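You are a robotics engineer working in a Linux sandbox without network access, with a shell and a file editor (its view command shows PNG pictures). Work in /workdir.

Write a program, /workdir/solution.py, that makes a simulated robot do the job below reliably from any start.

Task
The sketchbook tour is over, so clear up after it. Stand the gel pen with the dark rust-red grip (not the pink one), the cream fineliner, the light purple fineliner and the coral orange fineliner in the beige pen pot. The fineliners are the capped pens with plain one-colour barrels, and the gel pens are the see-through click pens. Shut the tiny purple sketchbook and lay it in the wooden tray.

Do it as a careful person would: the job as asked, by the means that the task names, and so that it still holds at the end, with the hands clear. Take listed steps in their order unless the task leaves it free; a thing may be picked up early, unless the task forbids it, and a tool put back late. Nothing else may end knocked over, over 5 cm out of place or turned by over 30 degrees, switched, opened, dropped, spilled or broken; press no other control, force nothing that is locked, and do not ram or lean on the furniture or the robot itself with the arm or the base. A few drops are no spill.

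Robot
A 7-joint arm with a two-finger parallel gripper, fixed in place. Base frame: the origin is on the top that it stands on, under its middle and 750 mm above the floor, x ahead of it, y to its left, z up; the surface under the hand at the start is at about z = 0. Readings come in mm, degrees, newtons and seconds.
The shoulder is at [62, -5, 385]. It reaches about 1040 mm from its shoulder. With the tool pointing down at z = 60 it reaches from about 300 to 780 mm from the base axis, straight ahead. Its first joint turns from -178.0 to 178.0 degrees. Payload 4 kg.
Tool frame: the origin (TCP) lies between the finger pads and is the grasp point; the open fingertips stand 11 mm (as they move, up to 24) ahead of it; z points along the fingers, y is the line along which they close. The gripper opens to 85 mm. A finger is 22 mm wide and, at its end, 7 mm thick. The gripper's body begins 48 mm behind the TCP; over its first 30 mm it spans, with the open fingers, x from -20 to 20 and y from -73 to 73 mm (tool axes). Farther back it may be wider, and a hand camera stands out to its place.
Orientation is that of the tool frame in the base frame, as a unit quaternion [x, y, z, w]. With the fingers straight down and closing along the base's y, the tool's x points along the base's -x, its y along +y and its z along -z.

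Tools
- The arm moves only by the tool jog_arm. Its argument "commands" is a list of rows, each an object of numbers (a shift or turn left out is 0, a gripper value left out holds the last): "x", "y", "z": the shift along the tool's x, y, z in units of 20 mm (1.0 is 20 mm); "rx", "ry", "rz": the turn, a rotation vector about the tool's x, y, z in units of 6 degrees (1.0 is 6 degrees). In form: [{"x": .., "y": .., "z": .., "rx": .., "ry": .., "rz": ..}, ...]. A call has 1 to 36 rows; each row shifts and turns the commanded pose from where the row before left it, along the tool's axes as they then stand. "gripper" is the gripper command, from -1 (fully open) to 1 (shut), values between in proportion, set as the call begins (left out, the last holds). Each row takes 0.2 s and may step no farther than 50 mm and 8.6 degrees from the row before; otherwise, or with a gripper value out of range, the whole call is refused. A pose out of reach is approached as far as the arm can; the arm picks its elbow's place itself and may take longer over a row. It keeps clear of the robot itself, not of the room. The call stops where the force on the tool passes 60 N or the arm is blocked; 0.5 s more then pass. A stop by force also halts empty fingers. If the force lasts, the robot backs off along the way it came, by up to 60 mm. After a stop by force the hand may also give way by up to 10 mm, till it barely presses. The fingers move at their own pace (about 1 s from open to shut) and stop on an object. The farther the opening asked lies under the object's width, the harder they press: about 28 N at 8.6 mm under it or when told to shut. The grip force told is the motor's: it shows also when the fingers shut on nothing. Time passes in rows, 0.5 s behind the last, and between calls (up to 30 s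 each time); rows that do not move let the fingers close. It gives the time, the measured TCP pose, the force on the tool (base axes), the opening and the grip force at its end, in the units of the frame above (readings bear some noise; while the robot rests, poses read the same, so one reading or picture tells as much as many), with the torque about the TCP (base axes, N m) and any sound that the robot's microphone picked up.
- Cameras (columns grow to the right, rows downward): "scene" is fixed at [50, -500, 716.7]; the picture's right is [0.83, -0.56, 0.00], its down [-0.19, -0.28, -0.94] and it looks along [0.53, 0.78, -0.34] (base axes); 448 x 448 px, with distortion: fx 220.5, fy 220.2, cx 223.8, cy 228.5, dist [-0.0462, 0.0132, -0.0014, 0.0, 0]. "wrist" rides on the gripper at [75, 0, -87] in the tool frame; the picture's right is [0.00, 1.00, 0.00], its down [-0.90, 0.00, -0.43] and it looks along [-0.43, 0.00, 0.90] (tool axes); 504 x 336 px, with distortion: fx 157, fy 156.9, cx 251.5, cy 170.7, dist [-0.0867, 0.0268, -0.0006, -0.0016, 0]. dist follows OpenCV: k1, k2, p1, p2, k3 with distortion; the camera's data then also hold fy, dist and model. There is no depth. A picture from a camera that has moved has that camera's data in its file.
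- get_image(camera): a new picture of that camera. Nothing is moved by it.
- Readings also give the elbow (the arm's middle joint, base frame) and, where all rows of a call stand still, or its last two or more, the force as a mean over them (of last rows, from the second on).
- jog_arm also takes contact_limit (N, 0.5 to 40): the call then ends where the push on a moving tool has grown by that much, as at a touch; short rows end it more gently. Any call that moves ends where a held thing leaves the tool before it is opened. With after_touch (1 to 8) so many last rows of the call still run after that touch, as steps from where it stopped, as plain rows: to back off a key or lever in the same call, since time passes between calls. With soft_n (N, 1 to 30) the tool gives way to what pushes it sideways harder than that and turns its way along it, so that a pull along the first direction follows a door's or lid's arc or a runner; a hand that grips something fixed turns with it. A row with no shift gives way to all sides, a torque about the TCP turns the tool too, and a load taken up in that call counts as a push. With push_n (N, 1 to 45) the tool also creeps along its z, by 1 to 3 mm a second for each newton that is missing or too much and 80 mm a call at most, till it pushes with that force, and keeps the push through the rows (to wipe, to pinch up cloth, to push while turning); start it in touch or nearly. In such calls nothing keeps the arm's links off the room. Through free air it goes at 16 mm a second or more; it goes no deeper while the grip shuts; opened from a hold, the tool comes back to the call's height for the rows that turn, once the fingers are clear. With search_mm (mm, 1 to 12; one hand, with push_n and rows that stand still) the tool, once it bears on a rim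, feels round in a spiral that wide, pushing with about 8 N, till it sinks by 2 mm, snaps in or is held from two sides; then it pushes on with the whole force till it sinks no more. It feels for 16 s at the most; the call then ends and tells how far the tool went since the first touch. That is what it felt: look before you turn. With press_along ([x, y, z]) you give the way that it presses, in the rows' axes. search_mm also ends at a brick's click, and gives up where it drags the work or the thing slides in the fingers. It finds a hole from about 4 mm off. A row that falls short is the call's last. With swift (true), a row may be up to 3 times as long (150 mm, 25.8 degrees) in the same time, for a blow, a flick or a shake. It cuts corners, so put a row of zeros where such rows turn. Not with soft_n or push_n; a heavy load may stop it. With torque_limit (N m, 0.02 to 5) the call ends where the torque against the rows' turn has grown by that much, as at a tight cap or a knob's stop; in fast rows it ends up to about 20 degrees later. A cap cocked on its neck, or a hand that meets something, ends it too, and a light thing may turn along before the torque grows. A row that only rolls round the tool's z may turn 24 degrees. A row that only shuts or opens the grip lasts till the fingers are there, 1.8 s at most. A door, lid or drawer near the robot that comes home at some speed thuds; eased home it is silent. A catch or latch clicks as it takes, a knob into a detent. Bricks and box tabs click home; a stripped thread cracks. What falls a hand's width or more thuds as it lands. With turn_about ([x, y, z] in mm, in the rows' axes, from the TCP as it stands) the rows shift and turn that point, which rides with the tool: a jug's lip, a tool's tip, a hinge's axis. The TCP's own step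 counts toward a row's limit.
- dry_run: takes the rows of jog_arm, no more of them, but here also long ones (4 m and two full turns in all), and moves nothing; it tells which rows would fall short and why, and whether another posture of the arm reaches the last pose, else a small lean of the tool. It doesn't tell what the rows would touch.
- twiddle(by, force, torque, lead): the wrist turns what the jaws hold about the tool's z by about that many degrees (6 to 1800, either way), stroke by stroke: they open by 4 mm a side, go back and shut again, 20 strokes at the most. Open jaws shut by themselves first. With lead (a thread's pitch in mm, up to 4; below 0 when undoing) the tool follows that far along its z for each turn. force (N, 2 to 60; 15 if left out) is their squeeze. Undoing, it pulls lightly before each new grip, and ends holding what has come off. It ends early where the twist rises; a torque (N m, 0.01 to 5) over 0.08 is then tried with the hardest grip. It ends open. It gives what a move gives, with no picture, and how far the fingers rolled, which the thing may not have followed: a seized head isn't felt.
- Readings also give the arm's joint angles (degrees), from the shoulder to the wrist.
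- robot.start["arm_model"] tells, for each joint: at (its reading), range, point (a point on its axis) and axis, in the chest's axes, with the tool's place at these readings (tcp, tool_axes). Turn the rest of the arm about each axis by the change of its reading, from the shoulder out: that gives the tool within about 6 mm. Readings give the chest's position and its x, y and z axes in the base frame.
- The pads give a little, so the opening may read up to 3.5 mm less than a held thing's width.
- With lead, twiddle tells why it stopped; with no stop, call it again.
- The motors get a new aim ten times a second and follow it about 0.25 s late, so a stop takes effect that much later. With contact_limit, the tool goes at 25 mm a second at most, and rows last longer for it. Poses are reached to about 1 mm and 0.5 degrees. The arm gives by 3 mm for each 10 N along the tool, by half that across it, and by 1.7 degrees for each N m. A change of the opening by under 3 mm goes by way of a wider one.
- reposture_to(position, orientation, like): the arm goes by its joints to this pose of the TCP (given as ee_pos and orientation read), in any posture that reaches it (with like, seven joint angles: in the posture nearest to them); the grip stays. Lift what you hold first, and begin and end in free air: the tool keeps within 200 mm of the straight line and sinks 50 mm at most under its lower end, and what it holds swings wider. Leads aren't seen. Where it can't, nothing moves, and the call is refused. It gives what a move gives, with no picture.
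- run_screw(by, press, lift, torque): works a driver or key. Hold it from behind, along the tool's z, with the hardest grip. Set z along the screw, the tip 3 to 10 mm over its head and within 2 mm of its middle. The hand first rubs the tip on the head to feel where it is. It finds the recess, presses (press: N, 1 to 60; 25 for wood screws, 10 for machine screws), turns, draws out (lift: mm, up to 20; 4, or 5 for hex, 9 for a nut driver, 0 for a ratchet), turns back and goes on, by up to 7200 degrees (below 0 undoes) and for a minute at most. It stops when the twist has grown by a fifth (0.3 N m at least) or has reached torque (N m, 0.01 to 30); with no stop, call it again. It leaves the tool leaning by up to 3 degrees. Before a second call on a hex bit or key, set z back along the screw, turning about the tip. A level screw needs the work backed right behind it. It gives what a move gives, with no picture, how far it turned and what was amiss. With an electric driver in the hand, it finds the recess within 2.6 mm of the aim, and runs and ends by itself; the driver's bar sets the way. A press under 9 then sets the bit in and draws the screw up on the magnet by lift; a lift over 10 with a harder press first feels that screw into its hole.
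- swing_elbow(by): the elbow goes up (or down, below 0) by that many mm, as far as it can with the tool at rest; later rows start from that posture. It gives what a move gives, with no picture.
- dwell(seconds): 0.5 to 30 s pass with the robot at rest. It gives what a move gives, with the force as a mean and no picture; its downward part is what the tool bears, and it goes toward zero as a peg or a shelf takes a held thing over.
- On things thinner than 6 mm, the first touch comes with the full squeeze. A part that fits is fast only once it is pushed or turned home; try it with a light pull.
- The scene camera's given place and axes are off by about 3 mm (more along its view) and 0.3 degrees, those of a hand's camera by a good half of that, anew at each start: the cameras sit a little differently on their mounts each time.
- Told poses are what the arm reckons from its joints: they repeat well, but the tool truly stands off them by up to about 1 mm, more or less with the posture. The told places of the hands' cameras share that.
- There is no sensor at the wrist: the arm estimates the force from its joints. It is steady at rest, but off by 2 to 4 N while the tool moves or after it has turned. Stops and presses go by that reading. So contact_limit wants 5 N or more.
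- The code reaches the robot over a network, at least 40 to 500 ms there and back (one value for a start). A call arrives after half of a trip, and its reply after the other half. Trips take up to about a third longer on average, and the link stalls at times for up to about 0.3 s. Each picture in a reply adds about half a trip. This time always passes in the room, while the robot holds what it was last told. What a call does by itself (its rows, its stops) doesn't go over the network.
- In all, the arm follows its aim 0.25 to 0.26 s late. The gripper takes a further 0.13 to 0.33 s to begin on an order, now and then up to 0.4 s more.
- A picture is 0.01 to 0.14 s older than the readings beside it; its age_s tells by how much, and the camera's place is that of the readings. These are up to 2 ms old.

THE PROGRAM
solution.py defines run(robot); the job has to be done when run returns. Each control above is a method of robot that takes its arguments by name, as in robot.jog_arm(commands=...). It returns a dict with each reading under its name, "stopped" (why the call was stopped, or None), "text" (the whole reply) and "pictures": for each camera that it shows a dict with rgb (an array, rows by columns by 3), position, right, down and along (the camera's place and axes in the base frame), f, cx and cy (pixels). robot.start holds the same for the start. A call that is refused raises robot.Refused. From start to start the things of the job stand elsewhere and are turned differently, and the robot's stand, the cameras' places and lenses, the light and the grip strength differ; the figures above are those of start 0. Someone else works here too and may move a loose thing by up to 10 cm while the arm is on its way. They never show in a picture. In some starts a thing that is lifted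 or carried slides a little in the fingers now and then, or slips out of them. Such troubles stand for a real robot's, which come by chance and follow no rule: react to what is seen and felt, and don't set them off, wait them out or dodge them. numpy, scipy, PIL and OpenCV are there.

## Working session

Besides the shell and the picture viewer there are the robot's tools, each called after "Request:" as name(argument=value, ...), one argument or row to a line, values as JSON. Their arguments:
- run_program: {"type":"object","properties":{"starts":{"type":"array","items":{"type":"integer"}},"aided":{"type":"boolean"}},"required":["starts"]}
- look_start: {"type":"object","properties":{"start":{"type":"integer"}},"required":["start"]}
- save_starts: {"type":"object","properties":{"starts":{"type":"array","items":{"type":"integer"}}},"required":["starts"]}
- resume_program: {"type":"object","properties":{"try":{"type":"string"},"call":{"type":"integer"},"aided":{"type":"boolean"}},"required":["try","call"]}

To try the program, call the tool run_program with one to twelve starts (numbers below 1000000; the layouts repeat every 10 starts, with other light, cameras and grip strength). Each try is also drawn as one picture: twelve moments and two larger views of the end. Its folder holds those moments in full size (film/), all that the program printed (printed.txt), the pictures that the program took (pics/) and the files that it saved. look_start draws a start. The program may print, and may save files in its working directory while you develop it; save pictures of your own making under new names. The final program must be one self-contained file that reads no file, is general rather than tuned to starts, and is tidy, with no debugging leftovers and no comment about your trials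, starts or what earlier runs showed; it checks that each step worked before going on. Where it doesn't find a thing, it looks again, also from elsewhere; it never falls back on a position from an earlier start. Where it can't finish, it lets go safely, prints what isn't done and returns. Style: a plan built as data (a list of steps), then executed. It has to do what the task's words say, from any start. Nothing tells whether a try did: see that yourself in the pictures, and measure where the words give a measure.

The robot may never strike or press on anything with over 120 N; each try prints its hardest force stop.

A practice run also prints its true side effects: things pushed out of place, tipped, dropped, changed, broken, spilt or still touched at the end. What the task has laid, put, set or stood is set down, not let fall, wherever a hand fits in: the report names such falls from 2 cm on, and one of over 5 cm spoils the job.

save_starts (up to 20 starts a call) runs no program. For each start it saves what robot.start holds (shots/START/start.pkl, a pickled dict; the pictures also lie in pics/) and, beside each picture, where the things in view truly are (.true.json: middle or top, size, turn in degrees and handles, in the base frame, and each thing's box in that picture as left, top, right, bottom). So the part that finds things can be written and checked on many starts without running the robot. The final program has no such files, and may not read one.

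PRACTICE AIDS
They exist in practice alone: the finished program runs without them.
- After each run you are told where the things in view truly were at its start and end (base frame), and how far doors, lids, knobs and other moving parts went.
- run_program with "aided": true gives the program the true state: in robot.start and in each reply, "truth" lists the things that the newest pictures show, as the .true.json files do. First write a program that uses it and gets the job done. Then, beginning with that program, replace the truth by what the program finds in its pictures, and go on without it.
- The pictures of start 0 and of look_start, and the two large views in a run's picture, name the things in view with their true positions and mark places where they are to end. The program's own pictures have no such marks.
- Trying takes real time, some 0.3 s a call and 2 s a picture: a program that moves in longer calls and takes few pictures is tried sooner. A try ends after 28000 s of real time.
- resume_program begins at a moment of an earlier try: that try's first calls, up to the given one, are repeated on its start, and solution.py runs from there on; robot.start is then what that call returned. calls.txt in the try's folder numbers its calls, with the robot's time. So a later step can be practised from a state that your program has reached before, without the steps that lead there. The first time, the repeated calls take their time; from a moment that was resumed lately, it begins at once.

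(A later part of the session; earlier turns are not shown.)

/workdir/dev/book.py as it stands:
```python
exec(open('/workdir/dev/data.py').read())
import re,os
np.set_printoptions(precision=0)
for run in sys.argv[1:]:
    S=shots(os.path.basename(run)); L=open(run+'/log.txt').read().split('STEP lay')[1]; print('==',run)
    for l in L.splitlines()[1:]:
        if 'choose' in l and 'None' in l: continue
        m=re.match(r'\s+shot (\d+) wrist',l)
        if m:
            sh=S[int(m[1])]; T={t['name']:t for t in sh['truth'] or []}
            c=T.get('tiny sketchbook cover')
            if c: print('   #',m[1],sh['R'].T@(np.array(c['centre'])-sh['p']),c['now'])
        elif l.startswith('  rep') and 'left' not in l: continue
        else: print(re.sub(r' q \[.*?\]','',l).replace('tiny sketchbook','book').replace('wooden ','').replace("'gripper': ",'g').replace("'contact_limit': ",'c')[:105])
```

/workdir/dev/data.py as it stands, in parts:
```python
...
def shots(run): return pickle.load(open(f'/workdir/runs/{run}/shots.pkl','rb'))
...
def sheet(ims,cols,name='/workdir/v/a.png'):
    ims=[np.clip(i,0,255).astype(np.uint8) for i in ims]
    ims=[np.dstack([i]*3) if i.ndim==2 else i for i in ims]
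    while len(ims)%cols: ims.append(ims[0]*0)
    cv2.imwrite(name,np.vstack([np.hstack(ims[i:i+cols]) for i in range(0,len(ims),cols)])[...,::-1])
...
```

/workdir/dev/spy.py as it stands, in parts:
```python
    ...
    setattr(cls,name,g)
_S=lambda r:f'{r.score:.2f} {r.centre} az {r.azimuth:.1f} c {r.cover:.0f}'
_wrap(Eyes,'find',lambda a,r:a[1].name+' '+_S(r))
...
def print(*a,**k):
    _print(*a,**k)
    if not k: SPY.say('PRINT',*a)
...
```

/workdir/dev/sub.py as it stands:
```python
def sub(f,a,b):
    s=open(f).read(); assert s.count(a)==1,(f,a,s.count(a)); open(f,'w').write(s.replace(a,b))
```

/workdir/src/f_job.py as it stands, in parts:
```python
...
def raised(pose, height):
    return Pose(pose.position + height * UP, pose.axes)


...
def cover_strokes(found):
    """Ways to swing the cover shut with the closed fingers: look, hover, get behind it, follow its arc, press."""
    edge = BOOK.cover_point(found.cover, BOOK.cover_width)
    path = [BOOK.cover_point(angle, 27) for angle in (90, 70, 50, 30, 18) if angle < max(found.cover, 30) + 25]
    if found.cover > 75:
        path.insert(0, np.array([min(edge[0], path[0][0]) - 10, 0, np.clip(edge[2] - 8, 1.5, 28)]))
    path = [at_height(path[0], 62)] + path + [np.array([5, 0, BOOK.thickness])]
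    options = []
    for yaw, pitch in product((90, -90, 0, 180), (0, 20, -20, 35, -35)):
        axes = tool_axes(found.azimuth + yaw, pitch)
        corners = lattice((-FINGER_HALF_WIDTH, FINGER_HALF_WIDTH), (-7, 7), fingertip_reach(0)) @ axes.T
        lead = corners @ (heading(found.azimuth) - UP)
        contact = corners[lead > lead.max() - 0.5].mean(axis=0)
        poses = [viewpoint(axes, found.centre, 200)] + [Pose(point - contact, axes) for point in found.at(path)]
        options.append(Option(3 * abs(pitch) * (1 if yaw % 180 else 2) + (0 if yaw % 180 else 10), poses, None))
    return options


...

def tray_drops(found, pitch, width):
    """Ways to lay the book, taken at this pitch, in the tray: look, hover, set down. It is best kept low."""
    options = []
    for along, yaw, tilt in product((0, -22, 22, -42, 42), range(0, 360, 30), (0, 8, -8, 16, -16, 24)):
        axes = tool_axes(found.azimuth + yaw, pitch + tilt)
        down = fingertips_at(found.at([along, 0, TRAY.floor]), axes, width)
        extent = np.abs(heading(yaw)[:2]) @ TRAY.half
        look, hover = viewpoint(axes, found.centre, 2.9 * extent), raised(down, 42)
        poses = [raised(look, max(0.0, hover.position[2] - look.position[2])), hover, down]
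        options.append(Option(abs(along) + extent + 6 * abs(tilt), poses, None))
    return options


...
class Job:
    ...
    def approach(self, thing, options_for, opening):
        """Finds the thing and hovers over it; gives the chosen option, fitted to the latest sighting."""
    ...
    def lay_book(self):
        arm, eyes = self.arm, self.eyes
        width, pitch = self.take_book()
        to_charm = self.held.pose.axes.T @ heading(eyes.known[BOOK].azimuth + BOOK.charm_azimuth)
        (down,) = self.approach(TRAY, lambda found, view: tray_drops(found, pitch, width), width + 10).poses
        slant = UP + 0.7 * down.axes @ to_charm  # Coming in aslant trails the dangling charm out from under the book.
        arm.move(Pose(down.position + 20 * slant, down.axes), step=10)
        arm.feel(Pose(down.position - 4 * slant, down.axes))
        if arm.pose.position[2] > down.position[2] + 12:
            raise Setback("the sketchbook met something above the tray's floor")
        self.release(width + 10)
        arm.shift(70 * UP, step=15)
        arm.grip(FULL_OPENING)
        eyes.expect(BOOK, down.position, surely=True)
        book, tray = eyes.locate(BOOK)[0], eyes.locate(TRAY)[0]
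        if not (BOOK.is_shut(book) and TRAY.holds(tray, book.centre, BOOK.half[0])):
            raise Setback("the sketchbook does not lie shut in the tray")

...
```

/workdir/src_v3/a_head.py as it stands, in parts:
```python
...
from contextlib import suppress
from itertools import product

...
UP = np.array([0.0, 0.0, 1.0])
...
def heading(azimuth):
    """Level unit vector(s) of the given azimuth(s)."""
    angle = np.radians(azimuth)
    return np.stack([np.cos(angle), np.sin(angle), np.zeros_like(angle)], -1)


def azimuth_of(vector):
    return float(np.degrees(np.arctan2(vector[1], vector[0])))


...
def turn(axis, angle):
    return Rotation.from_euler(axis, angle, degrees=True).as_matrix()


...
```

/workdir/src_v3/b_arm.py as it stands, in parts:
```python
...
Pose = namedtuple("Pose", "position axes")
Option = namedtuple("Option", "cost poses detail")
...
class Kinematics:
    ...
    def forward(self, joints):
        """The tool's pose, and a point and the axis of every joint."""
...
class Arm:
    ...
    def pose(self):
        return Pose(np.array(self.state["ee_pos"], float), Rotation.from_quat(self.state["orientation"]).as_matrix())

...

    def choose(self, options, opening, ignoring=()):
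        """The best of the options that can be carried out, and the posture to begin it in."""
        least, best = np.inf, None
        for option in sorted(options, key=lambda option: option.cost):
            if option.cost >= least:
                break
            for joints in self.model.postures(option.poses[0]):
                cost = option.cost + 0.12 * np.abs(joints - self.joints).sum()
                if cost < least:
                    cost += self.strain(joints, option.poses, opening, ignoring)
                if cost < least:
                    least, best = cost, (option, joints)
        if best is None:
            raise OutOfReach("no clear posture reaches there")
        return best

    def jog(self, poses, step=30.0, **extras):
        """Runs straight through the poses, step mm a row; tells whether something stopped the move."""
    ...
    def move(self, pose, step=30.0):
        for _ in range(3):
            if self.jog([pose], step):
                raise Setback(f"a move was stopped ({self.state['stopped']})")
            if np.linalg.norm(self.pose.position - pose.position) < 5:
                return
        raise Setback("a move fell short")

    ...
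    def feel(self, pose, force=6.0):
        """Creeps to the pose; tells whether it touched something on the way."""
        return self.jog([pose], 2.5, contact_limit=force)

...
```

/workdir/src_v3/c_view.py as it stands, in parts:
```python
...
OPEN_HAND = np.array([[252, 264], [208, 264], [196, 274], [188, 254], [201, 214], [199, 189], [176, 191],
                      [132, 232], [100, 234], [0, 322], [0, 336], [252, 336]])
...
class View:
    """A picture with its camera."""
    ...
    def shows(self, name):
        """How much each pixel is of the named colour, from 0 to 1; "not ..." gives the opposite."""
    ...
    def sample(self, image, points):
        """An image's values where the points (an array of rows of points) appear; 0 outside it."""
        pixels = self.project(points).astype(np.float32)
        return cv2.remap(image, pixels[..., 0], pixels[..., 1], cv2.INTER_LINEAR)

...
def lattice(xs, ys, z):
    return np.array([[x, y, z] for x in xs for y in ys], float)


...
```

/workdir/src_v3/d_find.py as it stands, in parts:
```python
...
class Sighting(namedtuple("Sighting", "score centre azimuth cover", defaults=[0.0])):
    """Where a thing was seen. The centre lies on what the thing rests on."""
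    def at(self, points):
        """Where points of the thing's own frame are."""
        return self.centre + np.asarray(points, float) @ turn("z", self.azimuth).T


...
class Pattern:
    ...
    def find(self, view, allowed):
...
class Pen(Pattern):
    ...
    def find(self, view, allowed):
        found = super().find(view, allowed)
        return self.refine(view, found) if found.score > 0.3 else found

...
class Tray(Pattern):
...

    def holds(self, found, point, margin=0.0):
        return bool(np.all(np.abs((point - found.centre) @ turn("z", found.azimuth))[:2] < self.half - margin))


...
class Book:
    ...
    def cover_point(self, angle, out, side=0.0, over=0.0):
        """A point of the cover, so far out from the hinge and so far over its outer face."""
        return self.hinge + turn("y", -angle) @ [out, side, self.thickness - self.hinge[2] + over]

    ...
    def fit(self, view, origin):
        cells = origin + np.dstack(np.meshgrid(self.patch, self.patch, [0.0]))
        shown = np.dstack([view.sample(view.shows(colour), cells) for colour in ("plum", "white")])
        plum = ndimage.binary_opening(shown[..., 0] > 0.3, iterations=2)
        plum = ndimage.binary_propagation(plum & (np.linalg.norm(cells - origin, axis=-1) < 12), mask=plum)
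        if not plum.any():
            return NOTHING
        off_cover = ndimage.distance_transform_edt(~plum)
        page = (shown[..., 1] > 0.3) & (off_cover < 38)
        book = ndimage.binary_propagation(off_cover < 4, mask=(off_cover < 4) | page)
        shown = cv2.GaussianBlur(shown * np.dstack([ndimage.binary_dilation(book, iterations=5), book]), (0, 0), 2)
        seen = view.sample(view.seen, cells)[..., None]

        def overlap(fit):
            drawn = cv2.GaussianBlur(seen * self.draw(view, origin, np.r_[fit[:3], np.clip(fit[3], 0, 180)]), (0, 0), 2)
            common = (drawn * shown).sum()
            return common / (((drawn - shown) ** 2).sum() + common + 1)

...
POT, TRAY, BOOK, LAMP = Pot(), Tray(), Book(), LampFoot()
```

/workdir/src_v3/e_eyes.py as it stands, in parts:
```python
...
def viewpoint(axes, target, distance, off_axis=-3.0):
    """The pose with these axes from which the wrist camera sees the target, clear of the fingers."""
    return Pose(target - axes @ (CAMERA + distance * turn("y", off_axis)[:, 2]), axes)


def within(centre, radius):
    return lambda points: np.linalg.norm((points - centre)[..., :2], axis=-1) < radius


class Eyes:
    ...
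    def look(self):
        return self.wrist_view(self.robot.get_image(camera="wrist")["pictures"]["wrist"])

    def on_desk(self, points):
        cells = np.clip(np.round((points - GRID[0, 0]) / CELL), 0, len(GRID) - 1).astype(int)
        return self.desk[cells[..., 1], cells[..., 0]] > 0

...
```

View /workdir/v/a.png

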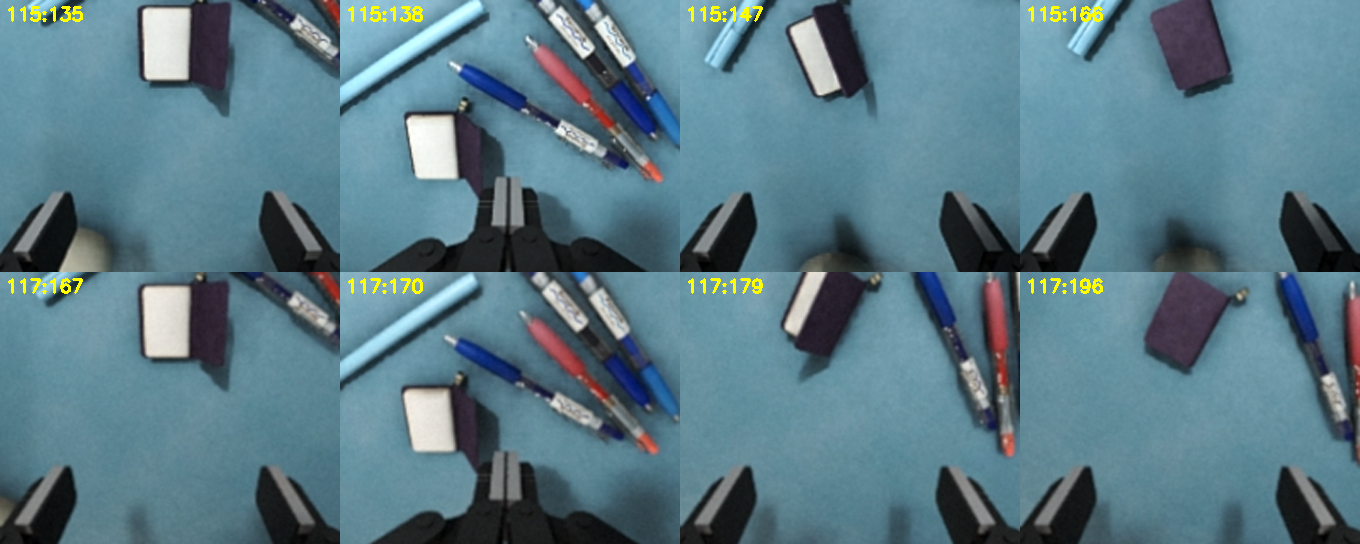

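```bash
cd /workdir && cat > dev/edge.py <<'EOF'
exec(open('/workdir/dev/data.py').read())
def pic(run,i):
    d=json.load(open(f'runs/{run}/pics/{i}_wrist.json')); d['rgb']=cv2.imread(f'runs/{run}/pics/{i}_wrist.png')[...,::-1]; return d
if __name__=='__main__':
  ims=[]
  fs=sorted(f.split('/')[-1][:-10] for f in glob.glob('runs/020_start119/pics/*wrist.png'))
  for i in [f for f in fs if 170<int(f)<260]:
    v=View(pic('020_start119',i),0,OPEN_HAND); c=np.array([387,584,10.])
    r=BOOK.find(v,within(c,130)); print(i,v.eye.round(),f'{r.score:.2f}',r.centre.round(),round(r.azimuth),round(r.cover))
    X,Y=np.meshgrid(np.arange(-70,70,.7),np.arange(70,-70,-.7)); P=c+np.dstack([X,Y,0*X])
    ims+= [v.sample(v.rgb,P),np.dstack([v.sample(v.shows('plum'),P),v.sample(v.shows('white'),P),0*X])*255]
  sheet(ims[:24],6)
EOF
python dev/edge.py; python - <<'EOF'
exec(open('/workdir/dev/data.py').read())
S=shots('021_start119'); print(S[39]['R'], [t for t in S[39]['truth'] if 'sketch' in t['name']])
for t in S[33]['truth']+S[36]['truth']+S[41]['truth']:
    if 'sketch' in t['name']: print({k:v for k,v in t.items() if k!='box'})
EOF
for r in runs/017* runs/018*; do python dev/book.py $r | grep -A1 "^   #" | grep -B1 "stays tray" | head -1; done
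```

```text
174 [407. 621. 360.] 0.68 [359. 610.   0.] 135 163
176 [366. 619. 184.] 0.93 [385. 586.   0.] 308 0
180 [381. 593. 189.] 0.71 [362. 610.   0.] 130 165
183 [392. 594. 185.] 0.68 [363. 613.   0.] 131 163
186 [396. 602. 360.] 0.68 [360. 611.   0.] 134 163
188 [366. 619. 185.] 0.93 [385. 586.   0.] 308 0
191 [380. 593. 190.] 0.71 [362. 610.   0.] 129 164
195 [391. 593. 186.] 0.68 [362. 613.   0.] 130 164
198 [396. 602. 360.] 0.68 [360. 612.   0.] 134 160
200 [365. 620. 185.] 0.93 [385. 586.   0.] 308 0
202 [380. 593. 189.] 0.71 [362. 610.   0.] 129 163
206 [392. 594. 185.] 0.68 [362. 612.   0.] 131 164
209 [396. 602. 360.] 0.67 [359. 612.   0.] 134 164
211 [365. 620. 184.] 0.93 [385. 586.   0.] 129 0
214 [380. 593. 189.] 0.71 [361. 610.   0.] 130 167
218 [391. 593. 185.] 0.68 [362. 612.   0.] 131 162
221 [396. 602. 360.] 0.68 [360. 611.   0.] 134 162
223 [366. 619. 185.] 0.93 [385. 586.   0.] 308 0
226 [381. 593. 190.] 0.72 [362. 610.   0.] 129 166
231 [392. 593. 184.] 0.68 [361. 612.   0.] 131 163
234 [396. 602. 360.] 0.68 [360. 612.   0.] 134 163
236 [366. 620. 184.] 0.93 [385. 586.   0.] 308 0
238 [380. 594. 190.] 0.72 [361. 610.   0.] 131 167
241 [391. 593. 185.] 0.68 [362. 612.   0.] 130 166
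244 [396. 602. 361.] 0.67 [359. 611.   0.] 135 164
246 [366. 618. 185.] 0.93 [385. 586.   0.] 309 0
249 [381. 593. 190.] 0.71 [362. 610.   0.] 129 164
253 [391. 594. 184.] 0.68 [362. 613.   0.] 130 163
256 [396. 602. 360.] 0.68 [360. 612.   0.] 134 161
258 [366. 620. 184.] 0.93 [385. 586.   0.] 310 0
[[ 0.25 -0.97  0.03]
 [-0.96 -0.25 -0.13]
 [ 0.14  0.   -0.99]] [{'name': 'tiny sketchbook cover', 'centre': [160.0, 291.0, 54.0], 'handles': [[164.0, 275.0, 58.0]], 'moves': 'turns', 'axis': [-0.97, -0.25, 0.0], 'pivot': [156.0, 305.0, 46.0], 'now': 121.1, 'shut_open': [0.0, 180.0]}, {'name': 'tiny sketchbook', 'centre': [154.0, 313.0, 32.0], 'size': [38.0, 53.0, 6.0], 'yaw': -76.0, 'tilt': 109, 'foot_top_z': [13.0, 51.0]}, {'name': 'tiny sketchbook charm', 'centre': [128.0, 303.0, 52.0], 'moves': 'turns', 'axis': [0.73, -0.06, 0.68], 'pivot': [131.0, 299.0, 49.0], 'now': -70.0, 'shut_open': [-70.0, 70.0]}, {'name': 'fourteenth tiny sketchbook leaf', 'centre': [157.0, 304.0, 30.0], 'handles': [[157.0, 305.0, 17.0]], 'moves': 'turns', 'axis': [-0.97, -0.25, 0.0], 'pivot': [156.0, 305.0, 46.0], 'now': 14.0, 'shut_open': [0.0, 180.0]}]
{'name': 'tiny sketchbook cover', 'centre': [560.0, 270.0, 18.0], 'handles': [[555.0, 265.0, 34.0]], 'moves': 'turns', 'axis': [0.72, -0.69, 0.0], 'pivot': [568.0, 278.0, 5.0], 'now': 115.0, 'shut_open': [0.0, 180.0]}
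{'name': 'tiny sketchbook', 'centre': [579.0, 290.0, 3.0], 'size': [38.0, 53.0, 6.0], 'yaw': -134.0, 'tilt': 0, 'foot_top_z': [0.0, 6.0]}
{'name': 'tiny sketchbook charm', 'centre': [585.0, 252.0, 5.0], 'moves': 'turns', 'axis': [-1.0, -0.04, 0.0], 'pivot': [585.0, 258.0, 5.0], 'now': 0.0, 'shut_open': [-70.0, 70.0]}
{'name': 'fourteenth tiny sketchbook leaf', 'centre': [578.0, 289.0, 9.0], 'handles': [[588.0, 299.0, 9.0]], 'moves': 'turns', 'axis': [0.72, -0.69, 0.0], 'pivot': [568.0, 278.0, 5.0], 'now': -0.0, 'shut_open': [0.0, 180.0]}
{'name': 'tiny sketchbook cover', 'centre': [579.0, 290.0, 9.0], 'handles': [[591.0, 302.0, 10.0]], 'moves': 'turns', 'axis': [0.72, -0.7, 0.0], 'pivot': [568.0, 278.0, 5.0], 'now': -0.0, 'shut_open': [0.0, 180.0]}
{'name': 'tiny sketchbook', 'centre': [580.0, 289.0, 3.0], 'size': [38.0, 53.0, 6.0], 'yaw': -134.0, 'tilt': 0, 'foot_top_z': [0.0, 6.0]}
{'name': 'fourteenth tiny sketchbook leaf', 'centre': [579.0, 289.0, 9.0], 'handles': [[588.0, 299.0, 9.0]], 'moves': 'turns', 'axis': [0.72, -0.7, 0.0], 'pivot': [568.0, 278.0, 5.0], 'now': -0.0, 'shut_open': [0.0, 180.0]}
{'name': 'tiny sketchbook cover', 'centre': [576.0, 287.0, 25.0], 'handles': [[586.0, 298.0, 17.0]], 'moves': 'turns', 'axis': [0.72, -0.69, 0.0], 'pivot': [565.0, 276.0, 30.0], 'now': 84.8, 'shut_open': [0.0, 180.0]}
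{'name': 'tiny sketchbook', 'centre': [559.0, 269.0, 16.0], 'size': [38.0, 53.0, 6.0], 'yaw': 46.0, 'tilt': 116, 'foot_top_z': [-2.0, 35.0]}
{'name': 'tiny sketchbook charm', 'centre': [582.0, 253.0, 36.0], 'moves': 'turns', 'axis': [-0.28, 0.71, 0.65], 'pivot': [584.0, 258.0, 32.0], 'now': -70.0, 'shut_open': [-70.0, 70.0]}
{'name': 'fourteenth tiny sketchbook leaf', 'centre': [570.0, 281.0, 16.0], 'handles': [[572.0, 283.0, 3.0]], 'moves': 'turns', 'axis': [0.72, -0.69, 0.0], 'pivot': [565.0, 276.0, 30.0], 'now': 41.1, 'shut_open': [0.0, 180.0]}
   # 58 [-1. -0. 13.] 0.1
   # 96 [-3. -0. 12.] 4.7
   # 55 [-3.  1. 12.] 0.0
   # 62 [-2.  1. 12.] 0.5
   # 76 [-2. -1. 13.] 0.1
   # 55 [-3.  1. 13.] -0.0
   # 122 [-2. -0. 13.] 0.1
   # 49 [-2. -0. 12.] 1.2
```

View /workdir/v/a.png

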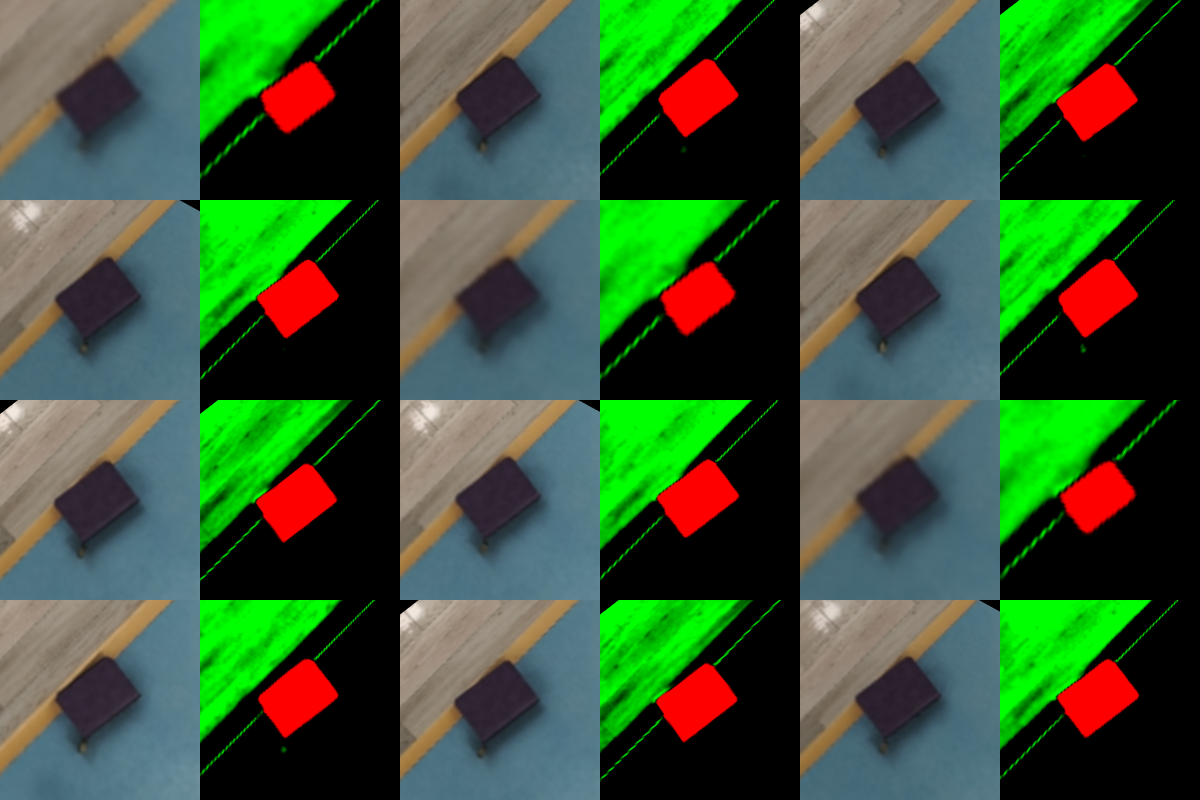

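```bash
cd /workdir && cat > /tmp/e.py <<'EOF'
exec(open('dev/sub.py').read())
f='src/d_find.py'
sub(f,"""        page = (shown[..., 1] > 0.3) & (off_cover < 38)
""","""        white = ndimage.binary_opening(shown[..., 1] > 0.3, iterations=3)
        backdrop = ndimage.binary_propagation(white & (off_cover > 48), mask=white)  # Too large for a page.
        page = (shown[..., 1] > 0.3) & (off_cover < 38) & ~backdrop
""")
f='src/b_arm.py'
sub(f,"""                cost = option.cost + 0.12 * np.abs(joints - self.joints).sum()
""","""                cost = option.cost + 0.12 * np.abs(joints - self.joints).sum() + 8 * self.load_tilt(joints)
""")
sub(f,"""    def choose(self, options""",'''    def load_tilt(self, goal):
        """By how much more the load would tilt half way to the goal posture than at either end."""
        if not len(self.load):
            return 0.0
        start, middle, end = (np.degrees(np.arccos(np.clip(-self.model.forward(joints)[0].axes[2, 2], -1, 1)))
                              for joints in np.linspace(self.joints, goal, 3))
        return max(0.0, middle - max(start, end))

    def choose(self, options''')
f='src/f_job.py'
sub(f,'''    """Ways to swing the cover shut with the closed fingers: look, hover, get behind it, follow its arc, press."""
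    edge = BOOK.cover_point(found.cover, BOOK.cover_width)
    path = [BOOK.cover_point(angle, 27) for angle in (90, 70, 50, 30, 18) if angle < max(found.cover, 30) + 25]
    if found.cover > 75:
        path.insert(0, np.array([min(edge[0], path[0][0]) - 10, 0, np.clip(edge[2] - 8, 1.5, 28)]))
''','''    """Ways to swing the cover shut with the closed fingers: look, hover, get behind it, follow it round, press.

    The fingers rub down the cover towards its hinge, which holds the light book down on the desk.
    """
    edge = BOOK.cover_point(found.cover, BOOK.cover_width)
    path = [BOOK.cover_point(angle, out) for angle, out in ((90, 26), (70, 22), (50, 20), (30, 20), (18, 20))
            if angle < max(found.cover, 30) + 25]
    if found.cover > 75:
        path.insert(0, np.array([min(edge[0], path[0][0]) - 10, 0, np.clip(edge[2] - 4, 1.5, 31)]))
''')
sub(f,'''def tray_drops(found, pitch, width):
    """Ways to lay the book, taken at this pitch, in the tray: look, hover, set down. It is best kept low."""
''','''def tray_drops(found, pitch, width, to_spine, on_desk):
    """Ways to lay the book, taken at this pitch, in the tray: look, hover, draw back outside the rim, set down.

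    It is best kept low and over the desk.
    """
''')
sub(f,'''        poses = [raised(look, max(0.0, hover.position[2] - look.position[2])), hover, down]
        options.append(Option(abs(along) + extent + 6 * abs(tilt), poses, None))
''','''        way_in = Sighting(1, down.position, azimuth_of(axes @ to_spine))
        run_up = next(gap for gap in count(50, 5)
                      if not any(TRAY.holds(found, end) for end in way_in.at(lattice([32 - gap], (-27, 0, 27), 0))))
        outside = Pose(way_in.at([-run_up, 0, 31]), axes)
        poses = [raised(look, max(0.0, hover.position[2] - look.position[2])), hover, outside, down]
        cost = abs(along) + extent + 6 * abs(tilt) + sum(60 for pose in poses if not on_desk(pose.position))
        options.append(Option(cost, poses, None))
''')
sub(f,'''        to_charm = self.held.pose.axes.T @ heading(eyes.known[BOOK].azimuth + BOOK.charm_azimuth)
        (down,) = self.approach(TRAY, lambda found, view: tray_drops(found, pitch, width), width + 10).poses
        slant = UP + 0.7 * down.axes @ to_charm  # Coming in aslant trails the dangling charm out from under the book.
        arm.move(Pose(down.position + 20 * slant, down.axes), step=10)
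        arm.feel(Pose(down.position - 4 * slant, down.axes))
''','''        to_spine, to_charm = (self.held.pose.axes.T @ heading(eyes.known[BOOK].azimuth + angle)
                              for angle in (180, BOOK.charm_azimuth))
        outside, down = self.approach(TRAY, lambda found, view: tray_drops(found, pitch, width, to_spine, eyes.on_desk),
                                      width + 10).poses
        # Spine first, low over the rim: should the pages hang open unseen under the cover, the rim folds them up.
        arm.move(raised(outside, 20))
        arm.move(outside, step=10)
        arm.move(raised(down, 20), step=10)
        slant = UP + 0.7 * down.axes @ to_charm  # Coming down aslant trails the dangling charm out from under the book.
        arm.jog([Pose(down.position + height * slant, down.axes) for height in (12, -4)], 2.5, contact_limit=6)
''')
sub(f,'''viewpoint(axes, found.centre, 2.9 * extent), raised(down, 42)''','''viewpoint(axes, found.centre, 2.9 * extent), raised(down, 50)''')
sub('src/a_head.py',"from itertools import product","from itertools import count, product")
EOF
python /tmp/e.py; grep -n "count" src/*.py | cut -c1-140; cat dev/chaos.py; python dev/edge.py | head -12
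```

```text
src/a_head.py:7:from itertools import count, product
src/b_arm.py:182:            count = int(max(1, np.ceil(np.linalg.norm(shift) / step), np.ceil(np.linalg.norm(spin) / 6)))
src/b_arm.py:183:            for index in range(count):
src/b_arm.py:184:                axes = here.axes @ Rotation.from_rotvec(spin * index / count, degrees=True).as_matrix()
src/b_arm.py:185:                row = np.r_[axes.T @ shift / 20, spin / 6] / count
src/c_view.py:113:def ring(radius, z, count=24):
src/c_view.py:114:    return radius * heading(np.arange(count) * 360 / count) + z * UP
src/c_view.py:137:def straddle(edges, count=10):
src/c_view.py:139:    return [np.vstack([np.linspace(start, end, count) + side * np.array(offset) for start, end, offset in edges])
src/d_find.py:255:        labels, count = ndimage.label(plum, np.ones((3, 3)))
src/d_find.py:256:        sizes = ndimage.sum(view.shows("plum"), labels, np.arange(1, count + 1))
src/f_job.py:89:        run_up = next(gap for gap in count(50, 5)

# dev only: fakes stale sightings and slips to exercise the recovery code
_run2=run
def run(robot):
    seed=int(abs(robot.start['pictures']['scene']['f'])*1000)%100000+SALT
    rng=np.random.default_rng(seed)
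    things=[GEL_PEN,CREAM_PEN,PURPLE_PEN,CORAL_PEN,BOOK]
    def off(): return rng.uniform(15,100)*heading(rng.uniform(0,360))
    plan={}
    if 'move' in MODES:
        for t in things: plan[t]=rng.choice(['A','B','C','-'])
        plan[POT]=rng.integers(0,4); plan[TRAY]='A'
    slips={t:rng.integers(1,5) for t in things if rng.random()<PSLIP} if 'slip' in MODES else {}
    st={'fool':None,'count':0,'pens':0}
    oa=Job.approach
    def approach(job,thing,options_for,opening):
        st['job']=job; eyes=job.eyes; mode=plan.pop(thing,'-') if thing is not BOOK or rng.random()<0.6 else '-'
        d=off()
        if mode=='A':
            print('CHAOS A',thing.name,d)
            if job.held: eyes.note(thing,eyes.known[thing]._replace(centre=eyes.known[thing].centre+d))
            else:
                def loc(t):
                    del eyes.locate; f,v=eyes.locate(t); return eyes.note(t,f._replace(centre=f.centre+d)),v
                eyes.locate=loc
        if mode in 'BC':
            print('CHAOS',mode,thing.name,d)
            def conf(t,v):
                del eyes.confirm; f=eyes.confirm(t,v); return f and eyes.note(t,f._replace(centre=f.centre+d))
            eyes.confirm=conf
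        if mode=='C':
            def stays(t):
                del eyes.stays; return True
            eyes.stays=stays
        return oa(job,thing,options_for,opening)
    Job.approach=approach
    oi=Job.insert_pen
    def insert_pen(job,*a):
        if plan.get(POT)==st['pens']:
            d=off(); print('CHAOS pot',d); job.eyes.note(POT,job.eyes.known[POT]._replace(centre=job.eyes.known[POT].centre+d))
        st['pens']+=1
        return oi(job,*a)
    Job.insert_pen=insert_pen
    class R:
        start=robot.start; Refused=robot.Refused
        def __getattr__(s,n):
            f=getattr(robot,n)
            def call(**kw):
                r=f(**kw); job=st.get('job')
                if n in('jog_arm','reposture_to') and job:
                    st['count']=st['count']+1 if job.held else 0
                    if job.held and slips.get(job.held.thing)==st['count']:
                        del slips[job.held.thing]; print('CHAOS slip',job.held.thing.name,r['ee_pos'])
                        robot.jog_arm(commands=[{}],gripper=1-2*(r['gripper_width']+6)/85)
                        r=dict(robot.jog_arm(commands=[{}],gripper=1)); r['stopped']='the held thing left the tool' if rng.random()<0.7 else None
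                return r
            return call
    _run2(R())
174 [407. 621. 360.] 0.85 [385. 587.   0.] 129 0
176 [366. 619. 184.] 0.93 [385. 586.   0.] 308 0
180 [381. 593. 189.] 0.93 [384. 583.   0.] 307 0
183 [392. 594. 185.] 0.93 [385. 586.   0.] 307 0
186 [396. 602. 360.] 0.87 [385. 586.   0.] 127 0
188 [366. 619. 185.] 0.93 [385. 586.   0.] 308 0
191 [380. 593. 190.] 0.93 [384. 583.   0.] 307 0
195 [391. 593. 186.] 0.93 [385. 586.   0.] 308 0
198 [396. 602. 360.] 0.87 [385. 587.   0.] 128 0
200 [365. 620. 185.] 0.93 [385. 586.   0.] 308 0
202 [380. 593. 189.] 0.93 [384. 583.   0.] 128 0
206 [392. 594. 185.] 0.93 [385. 586.   0.] 307 0
```

```bash
cd /workdir && cat > /tmp/e.py <<'EOF'
exec(open('dev/sub.py').read())
sub('src/a_head.py',"from itertools import count, product","from itertools import product")
f='src/d_find.py'
sub(f,'''    def holds(self, found, point, margin=0.0):
        return bool(np.all(np.abs((point - found.centre) @ turn("z", found.azimuth))[:2] < self.half - margin))
''','''    def holds(self, found, points, margin=0.0):
        return np.all(np.abs((points - found.centre) @ turn("z", found.azimuth))[..., :2] < self.half - margin, axis=-1)
''')
f='src/f_job.py'
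sub(f,'''        way_in = Sighting(1, down.position, azimuth_of(axes @ to_spine))
        run_up = next(gap for gap in count(50, 5)
                      if not any(TRAY.holds(found, end) for end in way_in.at(lattice([32 - gap], (-27, 0, 27), 0))))
        outside = Pose(way_in.at([-run_up, 0, 31]), axes)
''','''        way_in = Sighting(1, down.position, azimuth_of(axes @ to_spine))
        to_rim = track[TRAY.holds(found, way_in.at(track)), 0].min()
        outside = Pose(way_in.at([to_rim - 36, 0, 31]), axes)
''')
sub(f,'''    options = []
    for along, yaw, tilt''','''    track, options = lattice(range(0, -200, -4), (-BOOK.half[1], BOOK.half[1]), 0), []
    for along, yaw, tilt''')
EOF
python /tmp/e.py
cat > dev/bookonly.py <<'EOF'

PLAN=[s for s in PLAN if 'stand the' not in s.aim]
if HANG:
    _pick=Job.pick
    def pick(job,thing,grip,opening,widths,gap,load): return _pick(job,thing,grip,opening,widths,gap+HANG,load)
    Job.pick=pick
EOF
(cat src/*.py dev/spy.py; echo "HANG=3.5"; cat dev/bookonly.py) > solution.py
```

```text
(no output)
```

Request:
run_program(
  starts=[119,115,117,110],
  aided=true,
)

```text
start 119: the program ran to its end; ended at 121 s after 69 calls; force stops 0; side effects: none; picture: runs/022_start119/film.png
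truly, at the start (base frame, mm): gel pen middle [531.0, 134.0, 6.0], turned -97.0 degrees; pen pot middle [330.0, 414.0, 44.0], turned -157.0 degrees; fineliner pen middle [696.0, 312.0, 5.0], turned -168.0 degrees; fineliner pen middle [674.0, 295.0, 5.0], turned -179.0 degrees; fineliner pen middle [663.0, 332.0, 5.0], turned 0.0 degrees; tiny sketchbook cover middle [560.0, 270.0, 18.0], turned to 115.0 degrees (shut 0.0, open 180.0); wooden display tray middle [160.0, 288.0, 9.0], turned -165.0 degrees; tiny notebook cover middle [438.0, 10.0, 7.0], turned to -0.0 degrees (shut 0.0, open 180.0); fineliner pen middle [659.0, -65.0, 5.0], turned 47.0 degrees; fineliner pen middle [669.0, -43.0, 5.0], turned 46.0 degrees; fineliner pen middle [679.0, -22.0, 5.0], turned 44.0 degrees; tin lid middle [354.0, -85.0, 26.0], turned -125.0 degrees; lamp arm middle [875.0, 142.0, 428.0], turned to -0.0 degrees (shut 0.0, open 50.0); light gel pen middle [521.0, 158.0, 6.0], turned -92.0 degrees; navy gel pen middle [543.0, 173.0, 6.0], turned -89.0 degrees; round tin middle [354.0, -85.0, 14.0], turned -125.0 degrees
truly, at the end (base frame, mm): gel pen middle [531.0, 134.0, 6.0], turned -97.0 degrees; pen pot middle [330.0, 414.0, 44.0], turned -157.0 degrees; fineliner pen middle [696.0, 312.0, 5.0], turned -168.0 degrees; fineliner pen middle [674.0, 295.0, 5.0], turned -179.0 degrees; fineliner pen middle [663.0, 332.0, 5.0], turned 0.0 degrees; tiny sketchbook cover middle [161.0, 286.0, 14.0], turned to -0.0 degrees (shut 0.0, open 180.0); tiny sketchbook middle [161.0, 286.0, 8.0], turned -106.0 degrees; wooden display tray middle [160.0, 288.0, 9.0], turned -165.0 degrees; drawing card middle [329.0, 96.0, 0.0], turned -131.0 degrees; drawing card middle [244.0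, 18.0, 0.0], turned -142.0 degrees; gel pen middle [521.0, 194.0, 7.0], turned 93.0 degrees; light gel pen middle [521.0, 158.0, 6.0], turned -92.0 degrees; cobalt gel pen middle [546.0, 222.0, 7.0], turned 106.0 degrees; navy gel pen middle [543.0, 173.0, 6.0], turned -89.0 degrees; tiny notebook cover middle [438.0, 10.0, 7.0], turned to -0.0 degrees (shut 0.0, open 180.0); tin lid middle [354.0, -85.0, 26.0], turned -125.0 degrees
truly, parts that move: tiny sketchbook cover turns from 0 (shut) to 180 (open) degrees: 115 at the start, -0 to 115 on the way, -0 at the end; tiny notebook cover turns from 0 (shut) to 180 (open) degrees: -0 at the start, -0 to -0 on the way, -0 at the end; lamp arm turns from 0 (shut) to 50 (open) degrees: -0 at the start, -0 to -0 on the way, -0 at the end; fourteenth tiny sketchbook leaf turns from 0 (shut) to 180 (open) degrees: -0 at the start, -0 to -0 on the way, -0 at the end; tiny sketchbook charm turns from -70 (shut) to 70 (open) degrees: 0 at the start, -70 to 0.3 on the way, -0 at the end; navy pen button slides from 0 (shut) to 6 (open) mm: -0 at the start, -0 to -0 on the way, -0 at the end; sky pen button slides from 0 (shut) to 6 (open) mm: -0 at the start, -0 to -0 on the way, -0 at the end; coral pen button slides from 0 (shut) to 6 (open) mm: -0 at the start, -0 to -0 on the way, -0 at the end
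All done.

start 115: the program ran to its end; ended at 662 s after 370 calls; force stops 0; side effects: none; picture: runs/022_start115/film.png
truly, at the start (base frame, mm): gel pen middle [630.0, 280.0, 6.0], turned 38.0 degrees; pen pot middle [402.0, 5.0, 44.0], turned 176.0 degrees; fineliner pen middle [387.0, 272.0, 5.0], turned -33.0 degrees; fineliner pen middle [415.0, 268.0, 5.0], turned -44.0 degrees; fineliner pen middle [397.0, 234.0, 5.0], turned 135.0 degrees; tiny sketchbook cover middle [513.0, 205.0, 18.0], turned to 115.0 degrees (shut 0.0, open 180.0); tiny sketchbook middle [486.0, 205.0, 3.0], turned 1.0 degrees; wooden display tray middle [823.0, -76.0, 9.0], turned -29.0 degrees; fourteenth tiny sketchbook leaf middle [486.0, 205.0, 9.0], turned to -0.0 degrees (shut 0.0, open 180.0); cobalt gel pen middle [557.0, 229.0, 7.0], turned -119.0 degrees; gel pen middle [595.0, 232.0, 7.0], turned -132.0 degrees; navy gel pen middle [594.0, 261.0, 6.0], turned 46.0 degrees; light gel pen middle [619.0, 257.0, 6.0], turned 43.0 degrees; pen cap middle [416.0, 233.0, 6.0], turned -60.0 degrees; fineliner pen middle [462.0, 259.0, 5.0], turned -60.0 degrees; pen cap middle [375.0, 228.0, 6.0], turned -44.0 degrees
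truly, at the end (base frame, mm): gel pen middle [630.0, 280.0, 6.0], turned 38.0 degrees; pen pot middle [402.0, 5.0, 44.0], turned 176.0 degrees; fineliner pen middle [386.0, 273.0, 5.0], turned -34.0 degrees; fineliner pen middle [413.0, 269.0, 5.0], turned -45.0 degrees; fineliner pen middle [394.0, 237.0, 5.0], turned 135.0 degrees; tiny sketchbook cover middle [448.0, 201.0, 9.0], turned to 153.9 degrees (shut 0.0, open 180.0); tiny sketchbook middle [415.0, 199.0, 3.0], turned 4.0 degrees; wooden display tray middle [823.0, -76.0, 9.0], turned -29.0 degrees; pen cap middle [413.0, 235.0, 6.0], turned -61.0 degrees; pen cap middle [373.0, 230.0, 6.0], turned -45.0 degrees; pen cap middle [354.0, 227.0, 6.0], turned -34.0 degrees; fourteenth tiny sketchbook leaf middle [416.0, 199.0, 9.0], turned to -0.0 degrees (shut 0.0, open 180.0); pen cap middle [435.0, 278.0, 6.0], turned 135.0 degrees; fineliner pen middle [460.0, 261.0, 5.0], turned -61.0 degrees; cobalt gel pen middle [557.0, 229.0, 7.0], turned -119.0 degrees; navy gel pen middle [594.0, 261.0, 6.0], turned 46.0 degrees
truly, parts that move: tiny sketchbook cover turns from 0 (shut) to 180 (open) degrees: 115 at the start, 115 to 164.9 on the way, 153.9 at the end; fourteenth tiny sketchbook leaf turns from 0 (shut) to 180 (open) degrees: -0 at the start, -0 to -0 on the way, -0 at the end; tiny notebook cover turns from 0 (shut) to 180 (open) degrees: -0 at the start, -0 to -0 on the way, -0 at the end; tiny sketchbook charm turns from -70 (shut) to 70 (open) degrees: 0 at the start, 0 to 1.8 on the way, 0 at the end; cobalt pen button slides from 0 (shut) to 6 (open) mm: -0 at the start, -0 to -0 on the way, -0 at the end; navy pen button slides from 0 (shut) to 6 (open) mm: -0 at the start, -0 to -0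 on the way, -0 at the end; sky pen button slides from 0 (shut) to 6 (open) mm: -0 at the start, -0 to -0 on the way, -0 at the end
Setback in 'shut the sketchbook': the cover is still open
Setback in 'shut the sketchbook': the cover is still open
Setback in 'shut the sketchbook': the cover is still open
Setback in 'shut the sketchbook': the cover is still open
Setback in 'shut the sketchbook': the cover is still open
Setback in 'shut the sketchbook': the cover is still open
Setback in 'lay the sketchbook in the tray': the cover is still open
Setback in 'lay the sketchbook in the tray': the cover is still open
Setback in 'lay the sketchbook in the tray': the cover is still open
Setback in 'lay the sketchbook in the tray': the cover is still open
Setback in 'lay the sketchbook in the tray': the cover is still open
Setback in 'lay the sketchbook in the tray': the cover is still open
Setback in 'press its cover home': the cover is still open
Setback in 'press its cover home': the cover is still open
Setback in 'press its cover home': the cover is still open
Setback in 'press its cover home': the cover is still open
Setback in 'press its cover home': the cover is still open
Setback in 'press its cover home': the cover is still open
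Not done: shut the sketchbook; lay the sketchbook in the tray; press its cover home

start 117: the program ran to its end; ended at 129 s after 75 calls; force stops 0; side effects: none; picture: runs/022_start117/film.png
truly, at the start (base frame, mm): gel pen middle [531.0, 134.0, 6.0], turned -97.0 degrees; pen pot middle [563.0, 550.0, 44.0], turned -150.0 degrees; fineliner pen middle [696.0, 312.0, 5.0], turned -168.0 degrees; fineliner pen middle [674.0, 295.0, 5.0], turned -179.0 degrees; fineliner pen middle [663.0, 332.0, 5.0], turned 0.0 degrees; tiny sketchbook cover middle [560.0, 270.0, 18.0], turned to 115.0 degrees (shut 0.0, open 180.0); wooden display tray middle [216.0, 287.0, 9.0], turned -73.0 degrees; tiny notebook cover middle [438.0, 10.0, 7.0], turned to -0.0 degrees (shut 0.0, open 180.0); tin lid middle [354.0, -85.0, 26.0], turned -125.0 degrees; round tin middle [354.0, -85.0, 14.0], turned -125.0 degrees; light gel pen middle [521.0, 158.0, 6.0], turned -92.0 degrees; drawing card middle [329.0, 96.0, 0.0], turned -131.0 degrees; navy gel pen middle [543.0, 173.0, 6.0], turned -89.0 degrees; gel pen middle [521.0, 194.0, 7.0], turned 93.0 degrees; lamp arm middle [875.0, 142.0, 428.0], turned to -0.0 degrees (shut 0.0, open 50.0); cobalt gel pen middle [546.0, 222.0, 7.0], turned 106.0 degrees
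truly, at the end (base frame, mm): gel pen middle [531.0, 134.0, 6.0], turned -97.0 degrees; pen pot middle [563.0, 550.0, 44.0], turned -150.0 degrees; fineliner pen middle [696.0, 312.0, 5.0], turned -168.0 degrees; fineliner pen middle [674.0, 295.0, 5.0], turned -179.0 degrees; fineliner pen middle [663.0, 332.0, 5.0], turned 0.0 degrees; tiny sketchbook cover middle [216.0, 284.0, 14.0], turned to -0.0 degrees (shut 0.0, open 180.0); wooden display tray middle [216.0, 288.0, 9.0], turned -73.0 degrees; drawing card middle [329.0, 96.0, 0.0], turned -131.0 degrees; gel pen middle [521.0, 194.0, 7.0], turned 93.0 degrees; drawing card middle [244.0, 18.0, 0.0], turned -142.0 degrees; light gel pen middle [521.0, 158.0, 6.0], turned -92.0 degrees; cobalt gel pen middle [546.0, 222.0, 7.0], turned 106.0 degrees; navy gel pen middle [543.0, 173.0, 6.0], turned -89.0 degrees; tiny notebook cover middle [438.0, 10.0, 7.0], turned to -0.0 degrees (shut 0.0, open 180.0); tiny notebook middle [438.0, 10.0, 3.0], turned -143.0 degrees; tin lid middle [354.0, -85.0, 26.0], turned -125.0 degrees
truly, parts that move: tiny sketchbook cover turns from 0 (shut) to 180 (open) degrees: 115 at the start, -0 to 115 on the way, -0 at the end; tiny notebook cover turns from 0 (shut) to 180 (open) degrees: -0 at the start, -0 to -0 on the way, -0 at the end; lamp arm turns from 0 (shut) to 50 (open) degrees: -0 at the start, -0 to -0 on the way, -0 at the end; fourteenth tiny sketchbook leaf turns from 0 (shut) to 180 (open) degrees: -0 at the start, -0 to -0 on the way, -0 at the end; tiny sketchbook charm turns from -70 (shut) to 70 (open) degrees: 0 at the start, -70 to 0.3 on the way, -0 at the end; navy pen button slides from 0 (shut) to 6 (open) mm: -0 at the start, -0 to -0 on the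 way, -0 at the end; sky pen button slides from 0 (shut) to 6 (open) mm: -0 at the start, -0 to -0 on the way, -0 at the end; coral pen button slides from 0 (shut) to 6 (open) mm: -0 at the start, -0 to -0 on the way, -0 at the end
All done.

start 110: the program ran to its end; ended at 610 s after 371 calls; force stops 0; side effects: none; picture: runs/022_start110/film.png
truly, at the start (base frame, mm): gel pen middle [730.0, 280.0, 6.0], turned 38.0 degrees; pen pot middle [409.0, 75.0, 44.0], turned 96.0 degrees; fineliner pen middle [487.0, 272.0, 5.0], turned -33.0 degrees; fineliner pen middle [515.0, 268.0, 5.0], turned -44.0 degrees; fineliner pen middle [497.0, 234.0, 5.0], turned 135.0 degrees; tiny sketchbook cover middle [613.0, 205.0, 18.0], turned to 115.0 degrees (shut 0.0, open 180.0); wooden display tray middle [897.0, 31.0, 9.0], turned -15.0 degrees; lamp arm middle [481.0, 518.0, 428.0], turned to -0.0 degrees (shut 0.0, open 50.0); lamp cord middle [376.0, 470.0, 11.0]; pen cap middle [456.0, 225.0, 6.0], turned -33.0 degrees; pen cap middle [475.0, 228.0, 6.0], turned -44.0 degrees; pen cap middle [537.0, 276.0, 6.0], turned 135.0 degrees; pen cap middle [516.0, 233.0, 6.0], turned -60.0 degrees; fineliner pen middle [562.0, 259.0, 5.0], turned -60.0 degrees; lamp button middle [485.0, 555.0, 20.0], slid to -0.0 (shut 0.0, open 3.0); lamp plug middle [335.0, 687.0, 143.0], turned 0.0 degrees
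truly, at the end (base frame, mm): gel pen middle [730.0, 280.0, 6.0], turned 38.0 degrees; pen pot middle [409.0, 75.0, 44.0], turned 96.0 degrees; fineliner pen middle [487.0, 272.0, 5.0], turned -33.0 degrees; fineliner pen middle [515.0, 268.0, 5.0], turned -44.0 degrees; fineliner pen middle [497.0, 235.0, 5.0], turned 135.0 degrees; tiny sketchbook cover middle [562.0, 203.0, 7.0], turned to 161.7 degrees (shut 0.0, open 180.0); tiny sketchbook middle [529.0, 203.0, 3.0], turned 1.0 degrees; wooden display tray middle [897.0, 31.0, 9.0], turned -15.0 degrees; fourteenth tiny sketchbook leaf middle [530.0, 202.0, 9.0], turned to -0.0 degrees (shut 0.0, open 180.0); pen cap middle [515.0, 233.0, 6.0], turned -60.0 degrees; pen cap middle [475.0, 228.0, 6.0], turned -44.0 degrees; pen cap middle [456.0, 225.0, 6.0], turned -33.0 degrees; fineliner pen middle [562.0, 260.0, 5.0], turned -60.0 degrees; pen cap middle [537.0, 276.0, 6.0], turned 135.0 degrees; cobalt gel pen middle [657.0, 229.0, 7.0], turned -119.0 degrees; gel pen middle [695.0, 232.0, 7.0], turned -132.0 degrees
truly, parts that move: tiny sketchbook cover turns from 0 (shut) to 180 (open) degrees: 115 at the start, 115 to 165.6 on the way, 161.7 at the end; lamp arm turns from 0 (shut) to 50 (open) degrees: -0 at the start, -0 to -0 on the way, -0 at the end; lamp button slides from 0 (shut) to 3 (open) mm: -0 at the start, -0 to -0 on the way, -0 at the end; fourteenth tiny sketchbook leaf turns from 0 (shut) to 180 (open) degrees: -0 at the start, -0 to -0 on the way, -0 at the end; tiny sketchbook charm turns from -70 (shut) to 70 (open) degrees: 0 at the start, -0.1 to 1.4 on the way, 0 at the end; tiny notebook cover turns from 0 (shut) to 180 (open) degrees: -0 at the start, -0 to -0 on the way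, -0 at the end; cobalt pen button slides from 0 (shut) to 6 (open) mm: -0 at the start, -0 to -0 on the way, -0 at the end; navy pen button slides from 0 (shut) to 6 (open) mm: -0 at the start, -0 to -0 on the way, -0 at the end
Setback in 'shut the sketchbook': the cover is still open
Setback in 'shut the sketchbook': the cover is still open
Setback in 'shut the sketchbook': the cover is still open
Setback in 'shut the sketchbook': the cover is still open
Setback in 'shut the sketchbook': the cover is still open
Setback in 'shut the sketchbook': the cover is still open
Setback in 'lay the sketchbook in the tray': the cover is still open
Setback in 'lay the sketchbook in the tray': the cover is still open
Setback in 'lay the sketchbook in the tray': the cover is still open
Setback in 'lay the sketchbook in the tray': the cover is still open
Setback in 'lay the sketchbook in the tray': the cover is still open
Setback in 'lay the sketchbook in the tray': the cover is still open
Setback in 'press its cover home': the cover is still open
Setback in 'press its cover home': the cover is still open
Setback in 'press its cover home': the cover is still open
Setback in 'press its cover home': the cover is still open
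Setback in 'press its cover home': the cover is still open
Setback in 'press its cover home': the cover is still open
Not done: shut the sketchbook; lay the sketchbook in the tray; press its cover home
```

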